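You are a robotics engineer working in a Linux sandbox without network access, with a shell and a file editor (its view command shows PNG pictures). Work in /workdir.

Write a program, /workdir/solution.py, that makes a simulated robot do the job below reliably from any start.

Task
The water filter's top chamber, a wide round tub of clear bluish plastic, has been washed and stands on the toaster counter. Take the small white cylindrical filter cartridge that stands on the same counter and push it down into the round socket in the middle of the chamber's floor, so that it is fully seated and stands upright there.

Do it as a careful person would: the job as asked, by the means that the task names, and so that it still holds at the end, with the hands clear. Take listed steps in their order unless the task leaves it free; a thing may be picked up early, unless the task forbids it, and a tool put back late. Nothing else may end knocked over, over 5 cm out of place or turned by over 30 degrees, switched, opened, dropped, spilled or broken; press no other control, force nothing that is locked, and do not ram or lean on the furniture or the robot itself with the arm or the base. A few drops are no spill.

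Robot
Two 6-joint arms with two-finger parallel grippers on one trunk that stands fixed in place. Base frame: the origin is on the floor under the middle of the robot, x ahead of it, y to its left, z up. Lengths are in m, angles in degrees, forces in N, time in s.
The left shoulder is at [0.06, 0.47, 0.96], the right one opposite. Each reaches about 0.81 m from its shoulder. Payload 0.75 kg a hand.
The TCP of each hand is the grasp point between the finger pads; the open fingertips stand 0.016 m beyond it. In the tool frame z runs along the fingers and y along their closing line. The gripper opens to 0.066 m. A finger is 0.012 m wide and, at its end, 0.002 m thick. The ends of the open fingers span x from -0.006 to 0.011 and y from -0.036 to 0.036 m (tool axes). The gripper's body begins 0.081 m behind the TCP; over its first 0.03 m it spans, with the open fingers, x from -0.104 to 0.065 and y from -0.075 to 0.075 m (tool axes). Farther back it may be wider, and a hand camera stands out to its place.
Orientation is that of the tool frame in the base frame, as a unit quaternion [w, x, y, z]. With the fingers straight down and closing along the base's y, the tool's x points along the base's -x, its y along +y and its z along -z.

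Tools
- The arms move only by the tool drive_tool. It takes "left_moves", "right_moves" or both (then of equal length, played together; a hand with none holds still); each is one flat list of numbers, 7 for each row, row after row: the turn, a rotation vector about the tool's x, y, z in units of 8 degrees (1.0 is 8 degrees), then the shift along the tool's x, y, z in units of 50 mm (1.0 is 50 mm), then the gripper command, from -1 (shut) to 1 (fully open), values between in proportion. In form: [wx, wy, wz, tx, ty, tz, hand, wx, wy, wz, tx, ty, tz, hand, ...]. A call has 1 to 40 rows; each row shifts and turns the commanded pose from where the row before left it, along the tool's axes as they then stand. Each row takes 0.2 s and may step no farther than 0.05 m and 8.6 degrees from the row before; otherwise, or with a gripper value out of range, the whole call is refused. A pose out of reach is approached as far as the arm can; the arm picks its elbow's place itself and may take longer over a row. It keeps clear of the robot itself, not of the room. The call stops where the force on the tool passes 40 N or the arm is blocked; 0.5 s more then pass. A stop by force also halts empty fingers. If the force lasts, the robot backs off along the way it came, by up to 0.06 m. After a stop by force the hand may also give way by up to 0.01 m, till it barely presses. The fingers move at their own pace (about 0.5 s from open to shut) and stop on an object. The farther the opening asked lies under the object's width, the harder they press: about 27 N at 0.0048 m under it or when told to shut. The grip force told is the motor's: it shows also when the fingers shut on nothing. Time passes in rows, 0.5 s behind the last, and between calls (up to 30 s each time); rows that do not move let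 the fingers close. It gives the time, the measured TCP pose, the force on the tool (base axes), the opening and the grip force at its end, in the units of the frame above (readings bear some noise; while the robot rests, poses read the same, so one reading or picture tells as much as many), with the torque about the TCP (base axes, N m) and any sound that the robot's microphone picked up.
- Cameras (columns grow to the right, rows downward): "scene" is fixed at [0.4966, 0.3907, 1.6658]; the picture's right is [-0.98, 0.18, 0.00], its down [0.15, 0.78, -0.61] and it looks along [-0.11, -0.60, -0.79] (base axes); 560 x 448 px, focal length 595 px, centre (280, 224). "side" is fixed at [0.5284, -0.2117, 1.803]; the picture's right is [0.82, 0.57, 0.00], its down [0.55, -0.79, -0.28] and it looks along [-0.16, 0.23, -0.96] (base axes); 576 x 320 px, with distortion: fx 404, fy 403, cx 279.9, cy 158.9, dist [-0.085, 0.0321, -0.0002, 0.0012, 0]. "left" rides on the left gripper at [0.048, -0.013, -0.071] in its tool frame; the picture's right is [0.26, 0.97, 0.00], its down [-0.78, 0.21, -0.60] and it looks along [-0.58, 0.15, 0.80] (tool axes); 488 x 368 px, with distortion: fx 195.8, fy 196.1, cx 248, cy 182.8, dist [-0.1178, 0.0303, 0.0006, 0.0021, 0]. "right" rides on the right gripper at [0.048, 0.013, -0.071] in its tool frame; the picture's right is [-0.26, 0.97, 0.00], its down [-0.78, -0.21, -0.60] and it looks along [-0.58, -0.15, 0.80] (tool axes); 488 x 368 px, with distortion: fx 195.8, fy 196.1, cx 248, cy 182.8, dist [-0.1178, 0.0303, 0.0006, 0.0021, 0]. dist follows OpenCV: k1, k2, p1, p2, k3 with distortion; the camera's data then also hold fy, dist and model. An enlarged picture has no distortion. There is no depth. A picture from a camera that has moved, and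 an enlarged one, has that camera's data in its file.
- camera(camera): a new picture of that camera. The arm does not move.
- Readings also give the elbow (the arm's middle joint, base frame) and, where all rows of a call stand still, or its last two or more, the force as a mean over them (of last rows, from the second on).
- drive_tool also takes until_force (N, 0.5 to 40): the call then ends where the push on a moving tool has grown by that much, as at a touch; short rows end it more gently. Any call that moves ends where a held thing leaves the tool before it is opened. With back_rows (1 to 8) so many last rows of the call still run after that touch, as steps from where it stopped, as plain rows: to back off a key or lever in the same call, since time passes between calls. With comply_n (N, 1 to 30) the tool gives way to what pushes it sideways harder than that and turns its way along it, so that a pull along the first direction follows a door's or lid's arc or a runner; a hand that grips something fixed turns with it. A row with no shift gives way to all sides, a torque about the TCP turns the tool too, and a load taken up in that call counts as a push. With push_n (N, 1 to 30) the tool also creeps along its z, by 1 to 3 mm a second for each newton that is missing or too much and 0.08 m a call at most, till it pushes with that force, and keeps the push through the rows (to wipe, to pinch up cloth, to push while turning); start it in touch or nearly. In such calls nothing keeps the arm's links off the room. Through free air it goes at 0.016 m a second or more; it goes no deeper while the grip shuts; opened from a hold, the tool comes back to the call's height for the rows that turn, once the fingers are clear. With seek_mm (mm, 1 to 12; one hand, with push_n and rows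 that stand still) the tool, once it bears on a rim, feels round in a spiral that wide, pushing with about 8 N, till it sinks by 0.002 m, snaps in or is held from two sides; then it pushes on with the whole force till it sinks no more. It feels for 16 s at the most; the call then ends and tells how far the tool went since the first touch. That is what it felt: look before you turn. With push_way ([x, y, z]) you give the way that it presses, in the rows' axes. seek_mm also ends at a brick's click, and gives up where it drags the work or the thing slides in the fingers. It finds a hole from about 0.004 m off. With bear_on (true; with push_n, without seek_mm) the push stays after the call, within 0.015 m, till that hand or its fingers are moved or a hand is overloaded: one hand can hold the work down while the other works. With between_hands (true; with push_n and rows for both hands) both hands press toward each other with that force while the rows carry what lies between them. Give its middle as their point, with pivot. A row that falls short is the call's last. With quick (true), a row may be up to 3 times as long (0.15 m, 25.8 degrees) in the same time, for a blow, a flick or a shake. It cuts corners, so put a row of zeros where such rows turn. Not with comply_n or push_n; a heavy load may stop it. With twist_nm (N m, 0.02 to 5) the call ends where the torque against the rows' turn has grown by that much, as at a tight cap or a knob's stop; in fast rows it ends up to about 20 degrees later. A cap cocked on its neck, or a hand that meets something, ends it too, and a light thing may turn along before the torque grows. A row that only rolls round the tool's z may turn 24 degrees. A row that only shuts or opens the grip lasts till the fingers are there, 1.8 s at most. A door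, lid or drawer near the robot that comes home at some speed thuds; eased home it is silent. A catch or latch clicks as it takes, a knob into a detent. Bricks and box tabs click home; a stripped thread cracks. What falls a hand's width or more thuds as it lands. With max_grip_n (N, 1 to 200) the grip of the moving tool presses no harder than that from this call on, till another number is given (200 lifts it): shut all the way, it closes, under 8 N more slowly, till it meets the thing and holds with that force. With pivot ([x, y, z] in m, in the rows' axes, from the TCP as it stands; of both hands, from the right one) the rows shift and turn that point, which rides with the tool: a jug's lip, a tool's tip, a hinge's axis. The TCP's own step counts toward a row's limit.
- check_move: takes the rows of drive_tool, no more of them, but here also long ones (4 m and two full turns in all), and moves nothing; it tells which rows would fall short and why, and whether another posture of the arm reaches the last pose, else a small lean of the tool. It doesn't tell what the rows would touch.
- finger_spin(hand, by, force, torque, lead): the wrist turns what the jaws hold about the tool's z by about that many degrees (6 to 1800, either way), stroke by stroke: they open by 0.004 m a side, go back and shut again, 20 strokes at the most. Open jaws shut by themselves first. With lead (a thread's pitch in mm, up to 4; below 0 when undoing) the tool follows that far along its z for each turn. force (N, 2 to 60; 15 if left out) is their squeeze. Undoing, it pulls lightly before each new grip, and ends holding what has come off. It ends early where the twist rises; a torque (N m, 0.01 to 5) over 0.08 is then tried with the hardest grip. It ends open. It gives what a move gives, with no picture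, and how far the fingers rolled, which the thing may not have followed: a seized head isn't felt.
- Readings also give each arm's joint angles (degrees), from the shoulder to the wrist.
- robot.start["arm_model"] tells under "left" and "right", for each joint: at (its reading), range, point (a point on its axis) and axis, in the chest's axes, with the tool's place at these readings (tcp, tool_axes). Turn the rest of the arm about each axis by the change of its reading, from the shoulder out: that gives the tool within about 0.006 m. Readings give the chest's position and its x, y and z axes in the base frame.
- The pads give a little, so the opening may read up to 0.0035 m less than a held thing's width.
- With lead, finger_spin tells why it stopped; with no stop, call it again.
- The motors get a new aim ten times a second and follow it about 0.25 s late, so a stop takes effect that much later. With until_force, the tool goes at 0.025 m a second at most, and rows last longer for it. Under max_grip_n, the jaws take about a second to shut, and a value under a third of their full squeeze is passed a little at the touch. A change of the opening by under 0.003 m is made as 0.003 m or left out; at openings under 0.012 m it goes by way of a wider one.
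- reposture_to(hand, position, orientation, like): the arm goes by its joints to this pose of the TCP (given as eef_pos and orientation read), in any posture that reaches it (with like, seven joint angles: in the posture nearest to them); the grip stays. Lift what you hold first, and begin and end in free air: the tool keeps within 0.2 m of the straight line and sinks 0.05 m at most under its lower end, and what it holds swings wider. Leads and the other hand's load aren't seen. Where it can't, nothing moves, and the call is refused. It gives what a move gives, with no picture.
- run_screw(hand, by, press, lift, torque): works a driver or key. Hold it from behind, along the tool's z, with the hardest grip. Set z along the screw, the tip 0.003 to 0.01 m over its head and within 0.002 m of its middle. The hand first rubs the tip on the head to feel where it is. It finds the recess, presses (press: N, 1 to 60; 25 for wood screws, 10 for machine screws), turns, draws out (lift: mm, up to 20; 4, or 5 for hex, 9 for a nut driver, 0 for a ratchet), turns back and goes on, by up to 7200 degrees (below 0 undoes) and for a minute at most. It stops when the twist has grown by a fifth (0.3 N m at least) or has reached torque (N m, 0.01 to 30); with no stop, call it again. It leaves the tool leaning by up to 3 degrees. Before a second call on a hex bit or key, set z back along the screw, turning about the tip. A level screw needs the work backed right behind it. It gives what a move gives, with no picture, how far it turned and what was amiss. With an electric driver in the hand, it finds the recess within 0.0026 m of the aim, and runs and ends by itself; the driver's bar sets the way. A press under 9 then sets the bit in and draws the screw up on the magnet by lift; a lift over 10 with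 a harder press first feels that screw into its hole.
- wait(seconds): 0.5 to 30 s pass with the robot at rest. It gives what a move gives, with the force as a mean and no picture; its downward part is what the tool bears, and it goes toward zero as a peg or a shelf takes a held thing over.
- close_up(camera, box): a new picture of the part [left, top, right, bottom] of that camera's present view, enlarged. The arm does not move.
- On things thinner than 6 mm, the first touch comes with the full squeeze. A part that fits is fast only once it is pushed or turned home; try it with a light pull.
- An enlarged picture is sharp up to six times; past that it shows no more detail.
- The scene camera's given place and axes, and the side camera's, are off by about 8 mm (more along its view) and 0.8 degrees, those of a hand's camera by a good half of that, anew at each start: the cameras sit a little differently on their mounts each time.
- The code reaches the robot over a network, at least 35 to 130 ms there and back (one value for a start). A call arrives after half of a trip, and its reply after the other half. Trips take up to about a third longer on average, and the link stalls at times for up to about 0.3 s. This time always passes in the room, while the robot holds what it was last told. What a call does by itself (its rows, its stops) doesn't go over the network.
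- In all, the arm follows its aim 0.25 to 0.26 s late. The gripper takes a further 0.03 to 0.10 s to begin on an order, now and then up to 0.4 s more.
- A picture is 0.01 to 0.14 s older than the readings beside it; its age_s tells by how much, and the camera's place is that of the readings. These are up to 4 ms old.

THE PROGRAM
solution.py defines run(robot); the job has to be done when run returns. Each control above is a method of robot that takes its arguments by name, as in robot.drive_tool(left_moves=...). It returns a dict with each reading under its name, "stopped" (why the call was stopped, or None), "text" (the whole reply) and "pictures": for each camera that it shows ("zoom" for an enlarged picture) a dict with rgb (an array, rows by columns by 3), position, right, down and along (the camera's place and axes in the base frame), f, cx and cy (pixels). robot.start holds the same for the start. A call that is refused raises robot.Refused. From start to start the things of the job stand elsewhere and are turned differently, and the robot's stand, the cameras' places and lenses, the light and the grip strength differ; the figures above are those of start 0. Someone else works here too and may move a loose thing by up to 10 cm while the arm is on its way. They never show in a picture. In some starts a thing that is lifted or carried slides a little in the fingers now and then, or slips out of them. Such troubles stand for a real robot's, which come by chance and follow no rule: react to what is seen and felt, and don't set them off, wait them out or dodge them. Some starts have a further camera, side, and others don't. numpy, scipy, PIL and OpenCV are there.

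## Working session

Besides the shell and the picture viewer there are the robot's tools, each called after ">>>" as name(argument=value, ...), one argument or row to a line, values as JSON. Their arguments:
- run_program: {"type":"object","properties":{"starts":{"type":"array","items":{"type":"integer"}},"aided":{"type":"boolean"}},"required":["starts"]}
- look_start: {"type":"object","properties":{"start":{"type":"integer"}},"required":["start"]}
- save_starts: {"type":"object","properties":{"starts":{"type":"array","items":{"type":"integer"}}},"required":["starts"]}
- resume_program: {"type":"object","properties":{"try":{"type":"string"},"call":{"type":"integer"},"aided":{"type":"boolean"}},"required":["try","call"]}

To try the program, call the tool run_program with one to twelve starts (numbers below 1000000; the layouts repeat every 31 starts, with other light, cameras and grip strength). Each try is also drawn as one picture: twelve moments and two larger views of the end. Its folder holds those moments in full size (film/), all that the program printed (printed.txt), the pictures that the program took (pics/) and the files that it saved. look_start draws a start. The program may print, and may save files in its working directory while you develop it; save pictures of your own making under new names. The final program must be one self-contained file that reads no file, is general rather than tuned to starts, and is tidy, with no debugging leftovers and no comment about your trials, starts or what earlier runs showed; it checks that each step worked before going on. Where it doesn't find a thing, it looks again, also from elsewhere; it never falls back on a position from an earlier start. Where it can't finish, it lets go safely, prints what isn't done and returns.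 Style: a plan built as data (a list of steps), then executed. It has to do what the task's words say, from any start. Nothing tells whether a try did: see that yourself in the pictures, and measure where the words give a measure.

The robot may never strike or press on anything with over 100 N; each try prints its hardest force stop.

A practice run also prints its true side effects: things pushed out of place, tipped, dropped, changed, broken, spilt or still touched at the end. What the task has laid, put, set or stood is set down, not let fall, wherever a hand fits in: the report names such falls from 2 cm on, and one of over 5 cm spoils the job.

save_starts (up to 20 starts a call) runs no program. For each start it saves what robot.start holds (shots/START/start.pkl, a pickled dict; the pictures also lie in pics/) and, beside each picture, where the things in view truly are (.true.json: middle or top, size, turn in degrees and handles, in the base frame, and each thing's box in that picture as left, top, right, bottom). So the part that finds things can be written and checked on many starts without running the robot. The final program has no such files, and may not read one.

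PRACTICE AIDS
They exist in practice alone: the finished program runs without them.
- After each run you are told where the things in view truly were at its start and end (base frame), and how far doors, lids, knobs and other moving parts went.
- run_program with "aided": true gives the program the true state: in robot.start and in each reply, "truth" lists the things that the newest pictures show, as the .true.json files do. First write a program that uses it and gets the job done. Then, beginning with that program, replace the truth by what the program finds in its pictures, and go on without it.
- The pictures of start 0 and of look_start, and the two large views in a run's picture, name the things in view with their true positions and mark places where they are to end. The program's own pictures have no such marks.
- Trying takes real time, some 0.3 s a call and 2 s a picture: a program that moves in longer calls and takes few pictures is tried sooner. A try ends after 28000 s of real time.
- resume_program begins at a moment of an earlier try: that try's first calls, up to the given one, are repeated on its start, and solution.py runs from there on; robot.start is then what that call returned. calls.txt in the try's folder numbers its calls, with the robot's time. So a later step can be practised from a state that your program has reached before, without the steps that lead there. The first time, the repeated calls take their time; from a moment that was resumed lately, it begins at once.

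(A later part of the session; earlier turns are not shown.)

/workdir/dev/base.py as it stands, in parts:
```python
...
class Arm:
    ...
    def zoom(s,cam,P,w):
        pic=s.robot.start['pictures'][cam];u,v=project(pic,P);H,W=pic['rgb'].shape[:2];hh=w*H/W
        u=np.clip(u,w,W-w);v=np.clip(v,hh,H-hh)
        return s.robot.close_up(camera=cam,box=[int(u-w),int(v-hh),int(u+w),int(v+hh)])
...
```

View /workdir/runs/035_start29/film.png

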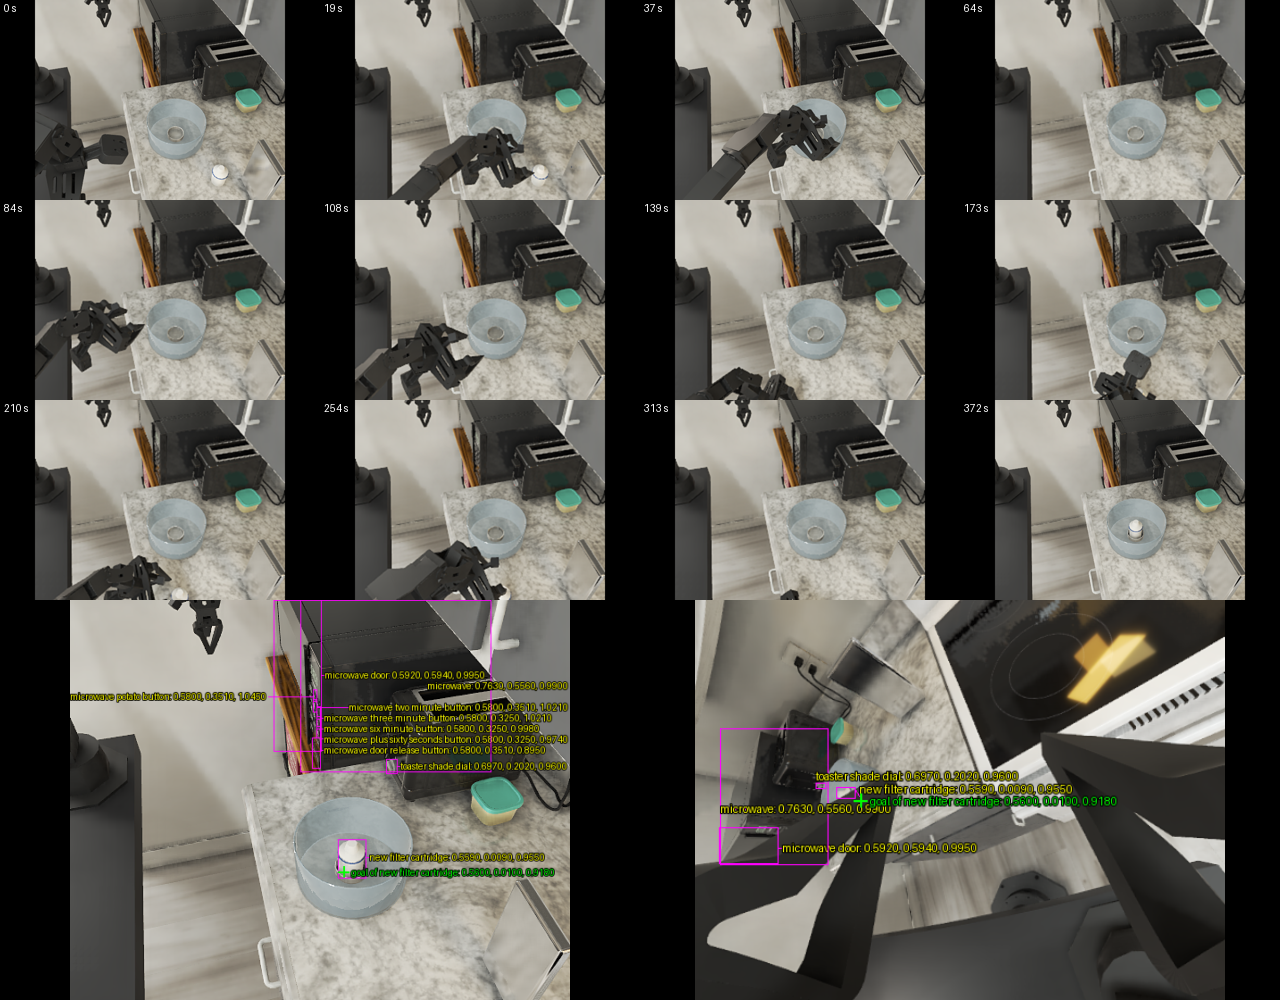

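View /workdir/runs/035_start27/film.png

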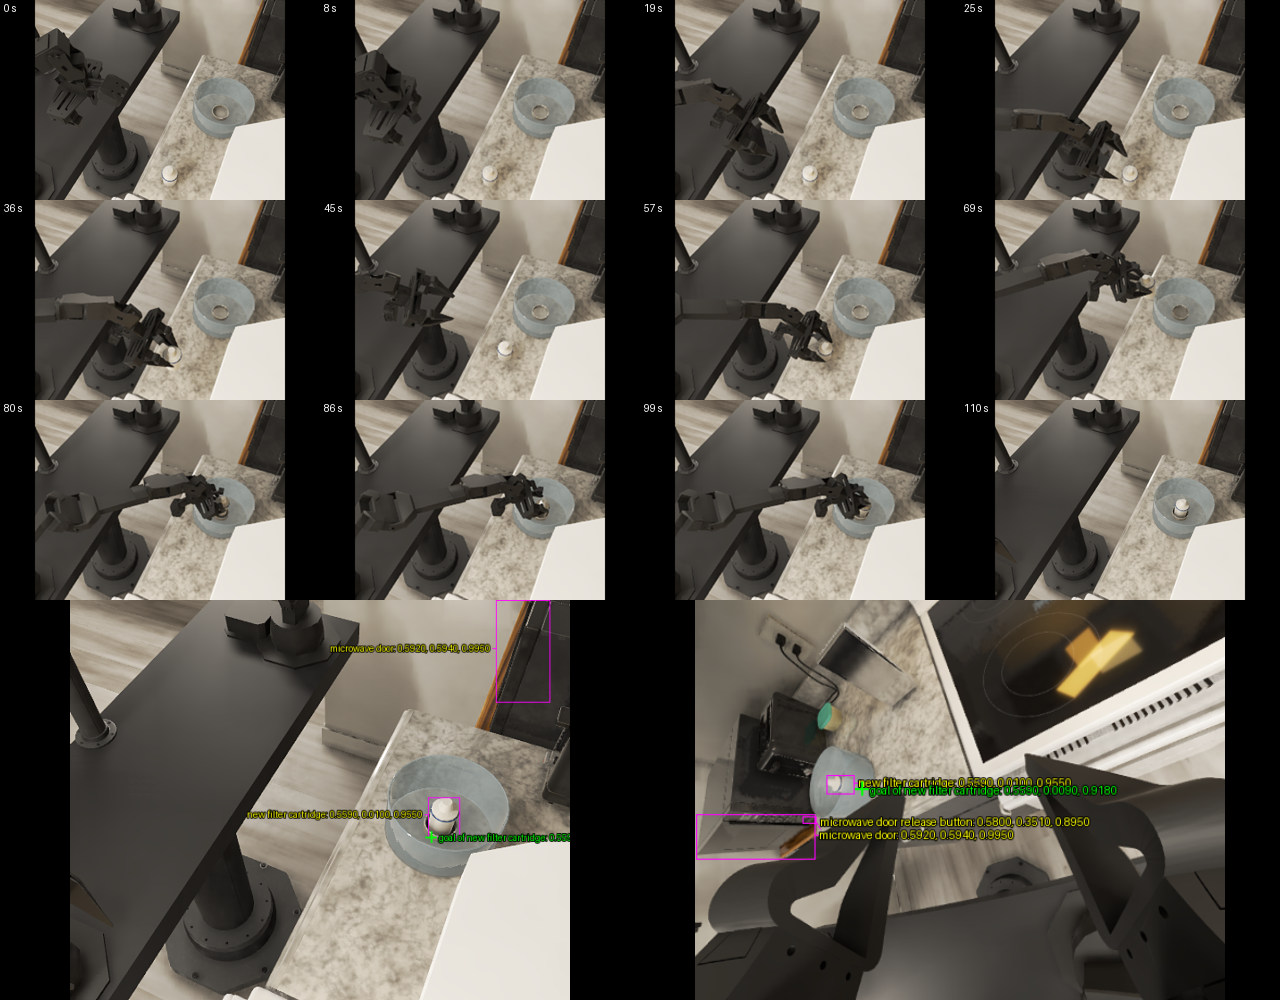

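```bash
cd /workdir; ls runs/035_start29 runs/035_start29/film; ls runs/035_start29/pics | tail -4; head -5 runs/035_start29/calls.txt | cut -c1-250; grep -n -i 'stop\|force\|thud' runs/035_start29/calls.txt | cut -c1-260 | head -20; grep -n -i 'stop\|force\|thud' runs/035_start27/calls.txt | cut -c1-260 | head
```

```text
runs/035_start29:
calls.txt
film
film.png
pics
printed.txt
solution.py

runs/035_start29/film:
00_0s.png
01_19s.png
02_37s.png
03_64s.png
04_84s.png
05_108s.png
06_139s.png
07_173s.png
08_210s.png
09_254s.png
10_313s.png
11_372s.png
356_right.json
356_right.png
357_zoom.json
357_zoom.png
1 0.1 s camera
2 0.2 s camera
3 0.2 s camera
4 0.8 s close_up
5 7.7 s drive_tool
```

```bash
cd /workdir; cat runs/035_start29/printed.txt | cut -c1-160; ls runs/035_start29/pics/*.png | wc -l; cat runs/035_start29/pics/356_right.json | cut -c1-400; echo; awk '{printf "%s:%s:%s ", $1,$2,substr($4,1,2)}' runs/035_start29/calls.txt | fold -w 4000 | head -2
python3 - <<'E'
import glob
from PIL import Image, ImageDraw
fs=sorted(glob.glob('/workdir/runs/035_start29/pics/*.png'))
fs=[f for f in fs if 'zoom' in f or 'right' in f]
print(len(fs))
sel=fs[3:int(len(fs)*.86):3][:48]
W,H=200,150
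m=Image.new('RGB',(W*8,H*6))
for i,f in enumerate(sel):
    im=Image.open(f).convert('RGB').resize((W,H)); ImageDraw.Draw(im).text((2,2),f.split('/')[-1][:5],fill=(255,0,0)); m.paste(im,(i%8*W,i//8*H))
m.save('/workdir/m.png')
E
```

```text
Setback: the right arm was stopped: stopped in row 8 (right hand): the held thing left the tool; the commanded pose is now the measured one.
Setback: the cartridge has slid in the fingers.
Setback: the cartridge is not where it was seen.
Done: the cartridge is pressed home and stands upright in the socket.
206
{"position": [0.5179, -0.037, 1.1833], "right": [0.3802, -0.8997, -0.2144], "down": [-0.9015, -0.3086, -0.3036], "along": [0.2071, 0.3087, -0.9284], "f": 195.8, "cx": 248.0, "cy": 182.8, "fy": 196.1, "dist": [-0.1178, 0.0303, 0.0006, 0.0021, 0], "model": "radial", "age_s": 0.037}

1:0.1:ca 2:0.2:ca 3:0.2:ca 4:0.8:cl 5:7.7:dr 6:9.3:dr 7:11.9:dr 8:11.9:cl 9:12.9:ca 10:14.8:dr 11:14.9:cl 12:16.6:dr 13:16.7:ca 14:16.8:cl 15:19.3:dr 16:19.4:cl 17:21.2:dr 18:21.2:cl 19:23.0:dr 20:23.0:cl 21:24.8:dr 22:24.8:cl 23:26.0:dr 24:26.1:cl 25:27.8:dr 26:27.9:cl 27:28.9:dr 28:29.9:dr 29:29.9:cl 30:32.6:dr 31:32.7:cl 32:35.4:dr 33:37.2:dr 34:37.2:ca 35:37.5:cl 36:38.3:cl 37:39.1:cl 38:39.9:cl 39:43.1:cl 40:44.8:cl 41:46.3:cl 42:47.8:cl 43:49.6:ca 44:50.1:cl 45:50.7:cl 46:51.3:cl 47:52.0:cl 48:55.1:cl 49:56.7:cl 50:58.3:cl 51:59.6:cl 52:63.7:dr 53:63.8:ca 54:64.2:cl 55:65.0:cl 56:65.8:cl 57:66.5:cl 58:68.9:cl 59:70.4:cl 60:72.0:cl 61:73.5:cl 62:75.1:ca 63:75.5:cl 64:76.2:cl 65:76.8:cl 66:77.4:cl 67:80.1:cl 68:84.4:dr 69:84.5:ca 70:87.1:dr 71:87.1:cl 72:88.0:ca 73:88.3:cl 74:88.9:cl 75:89.6:cl 76:90.3:cl 77:93.6:cl 78:95.0:cl 79:96.5:cl 80:98.0:cl 81:101.8:dr 82:101.8:cl 83:102.3:ca 84:102.8:cl 85:103.4:cl 86:104.0:cl 87:104.5:cl 88:107.9:cl 89:110.6:dr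 90:110.6:ca 91:113.2:dr 92:113.2:cl 93:114.0:ca 94:114.4:cl 95:114.8:cl 96:115.5:cl 97:116.1:cl 98:119.5:cl 99:123.3:dr 100:123.4:ca 101:123.5:cl 102:126.1:dr 103:126.2:cl 104:126.8:ca 105:127.1:cl 106:127.8:cl 107:128.5:cl 108:129.1:cl 109:131.7:cl 110:134.5:dr 111:134.5:cl 112:136.7:dr 113:136.7:cl 114:138.7:dr 115:138.7:cl 116:140.2:dr 117:140.3:cl 118:142.8:dr 119:142.8:cl 120:144.3:dr 121:145.3:dr 122:145.4:cl 123:147.3:dr 124:151.7:dr 125:151.7:cl 126:155.2:dr 127:155.2:cl 128:159.1:dr 129:159.1:cl 130:162.8:dr 131:163.8:dr 132:164.7:dr 133:165.7:dr 134:166.6:dr 135:167.7:dr 136:168.6:dr 137:170.0:dr 138:172.5:dr 139:173.5:dr 140:175.6:dr 141:176.8:dr 142:176.8:ca 143:177.2:cl 144:177.9:cl 145:178.5:cl 146:179.1:cl 147:182.5:cl 148:184.0:cl 149:185.6:cl 150:187.2:cl 151:188.5:ca 152:188.9:cl 153:189.5:cl 154:190.1:cl 155:190.7:cl 156:196.5:dr 157:198.1:dr 158:200.8:dr 159:201.0:ca 160:203.1:dr 161:203.2:cl 162:205.7:dr 163:205.7:ca 164:205.8:cl 165:208.3:dr 166:208.3:cl 167:210.3:dr 168:210.3:cl 169:212.2:dr 170:212.2:cl 171:213.7:dr 172:213.8:cl 173:215.0:dr 174:215.0:cl 175:216.3:dr 176:216.3:cl 177:218.4:dr 178:218.5:cl 179:219.6:dr 180:220.5:dr 181:220.6:cl 182:223.1:dr 183:223.1:cl 184:225.3:cl 185:227.4:dr 186:227.4:cl 187:230.0:dr 188:230.0:cl 189:231.1:dr 190:232.1:dr 191:233.0:dr 192:234.2:dr 193:236.1:dr 194:237.1:dr 195:239.2:dr 196:240.4:dr 197:240.4:ca 198:240.8:cl 199:241.7:cl 200:242.4:cl 201:243.2:cl 202:246.7:cl 203:248.1:cl 204:249.5:cl 205:251.0:cl 206:252.5:ca 207:252.9:cl 208:253.6:cl 209:254.1:cl 210:256.4:dr 211:256.4:ca 212:258.5:dr 213:258.6:cl 214:260.9:dr 215:260.9:ca 216:261.0:cl 217:263.5:dr 218:263.5:cl 219:265.2:dr 220:265.3:cl 221:265.8:ca 222:266.2:cl 223:266.6:cl 224:267.3:cl 225:267.9:cl 226:270.2:cl 227:271.7:cl 228:273.0:cl 229:274.4:cl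 230:277.0:dr 231:278.0:dr 232:280.1:dr 233:281.1:dr 234:281.1:ca 235:281.5:cl 236:282.4:cl 237:283.1:cl 238:283.8:cl 239:287.0:cl 240:288.2:cl 241:289.8:cl 242:291.3:cl 243:292.9:ca 244:293.6:cl 245:295.9:dr 246:295.9:ca 247:298.4:dr 248:298.5:cl 249:300.8:dr 250:300.9:ca 251:301.0:cl 252:303.5:dr 253:303.5:cl 254:305.5:dr 255:305.5:cl 256:307.4:dr 257:307.4:cl 258:309.0:dr 259:309.1:cl 260:310.4:dr 261:310.5:cl 262:312.6:dr 263:312.7:cl 264:313.9:dr 265:314.8:dr 266:314.9:cl 267:320.3:dr 268:320.3:cl 269:324.2:dr 270:324.3:cl 271:324.5:ca 272:327.6:dr 273:327.7:cl 274:327.9:ca 275:330.0:dr 276:330.1:cl 277:330.2:ca 278:331.7:dr 279:331.7:cl 280:331.9:ca 281:333.1:dr 282:333.1:cl 283:333.3:ca 284:334.6:dr 285:334.6:cl 286:334.8:ca 287:336.2:dr 288:336.3:cl 289:336.4:ca 290:337.7:dr 291:337.8:cl 292:338.0:ca 293:340.0:dr 294:341.2:dr 295:342.6:dr 296:342.7:ca 297:342.8:cl 298:344.1:dr 299:344.2:cl 300:345.5:dr 301:345.5:cl 302:346.8:dr 303:346.8:cl 304:347.9:dr 305:348.0:cl 306:349.2:dr 307:349.3:cl 308:350.5:dr 309:350.6:cl 310:351.8:dr 311:351.8:cl 312:353.9:dr 313:360.5:dr 314:361.6:dr 315:363.2:dr 316:364.4:dr 317:366.5:dr 318:367.7:dr 319:367.7:ca 320:367.8:cl 321:371.9:dr 191
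```

View /workdir/m.png

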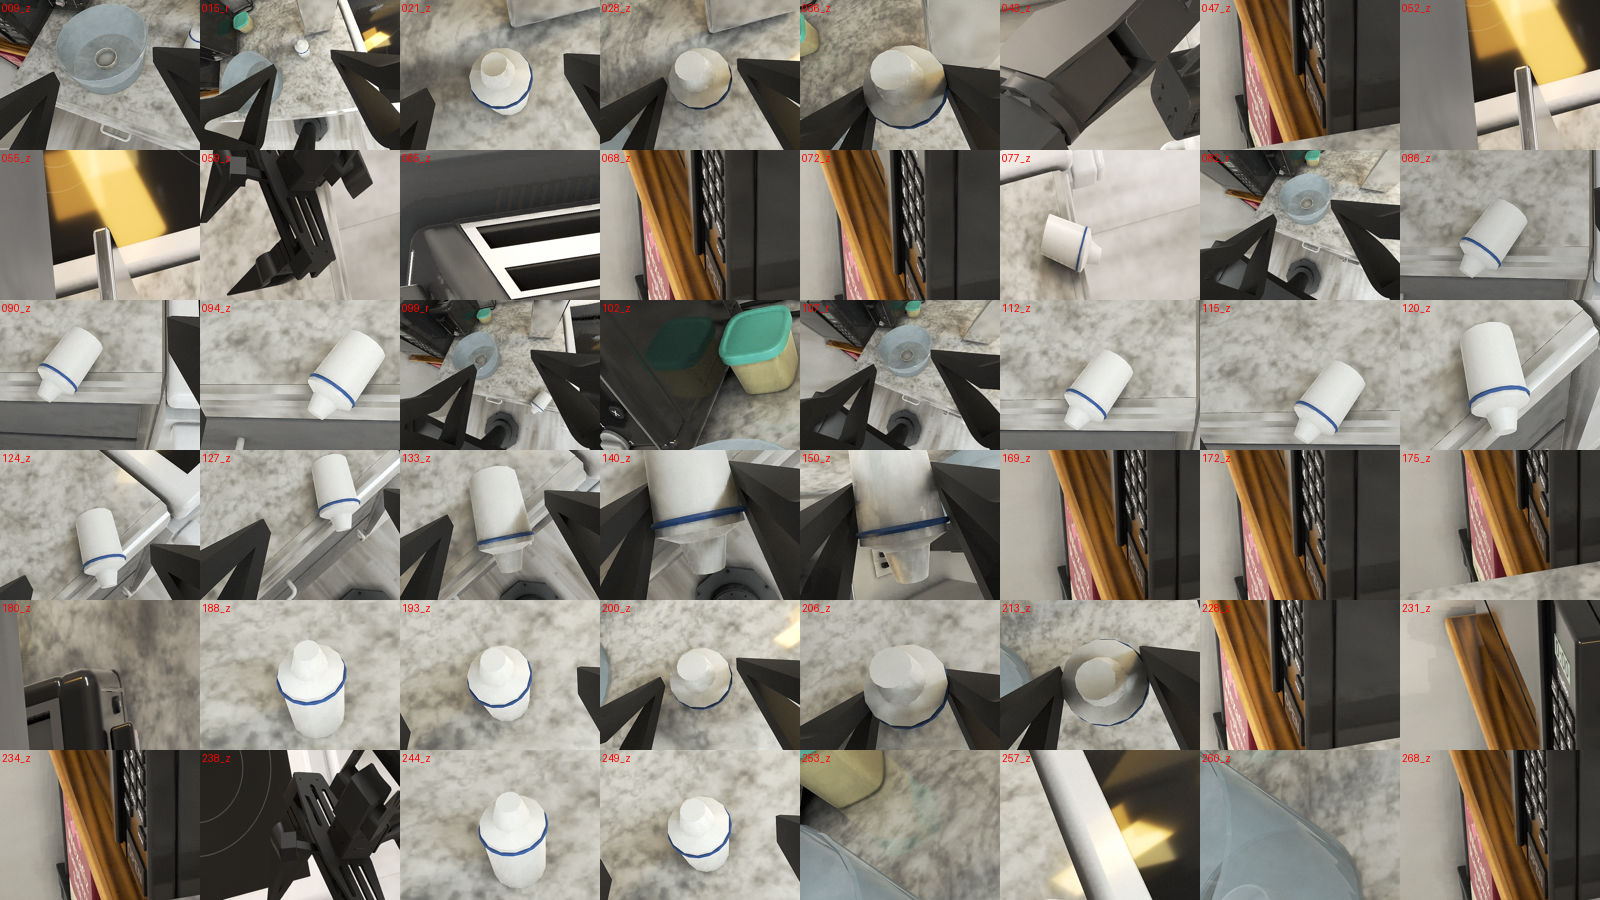

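```bash
cd /workdir; for d in runs/035_start*/; do cmp -s solution.py $d/solution.py && echo -n "same " || echo -n "DIFF "; done; echo; grep -c 'open(\|pickle\|debug\|truth' solution.py
python3 - <<'E'
import glob
from PIL import Image, ImageDraw
W,H=330,250
m=Image.new('RGB',(W*4,H*3))
for i,s in enumerate(range(20,31)):
    im=Image.open(sorted(glob.glob(f'/workdir/runs/035_start{s}/pics/*zoom.png'))[-1]).convert('RGB').resize((W,H))
    ImageDraw.Draw(im).text((4,4),str(s),fill=(255,0,0)); m.paste(im,(i%4*W,i//4*H))
m.save('/workdir/m.png')
E
```

```text
same same same same same same same same same same same 
0
```

View /workdir/m.png

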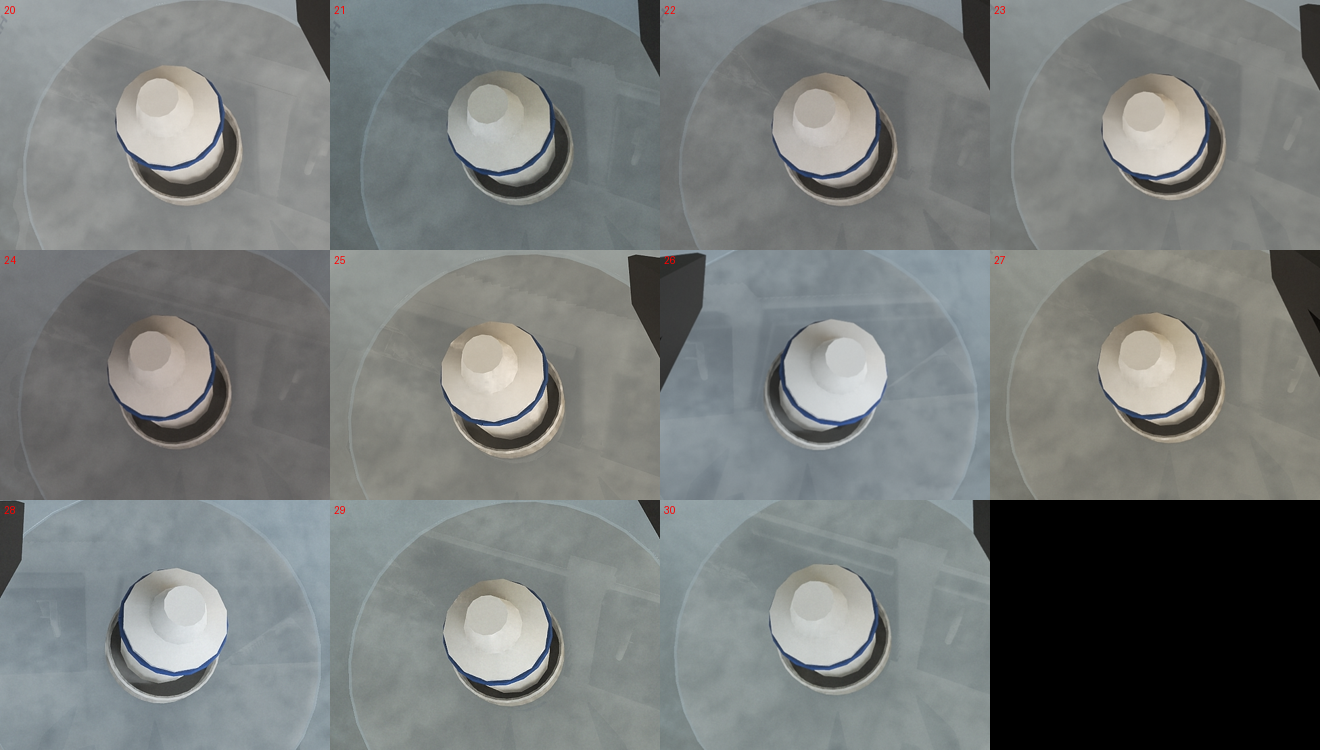

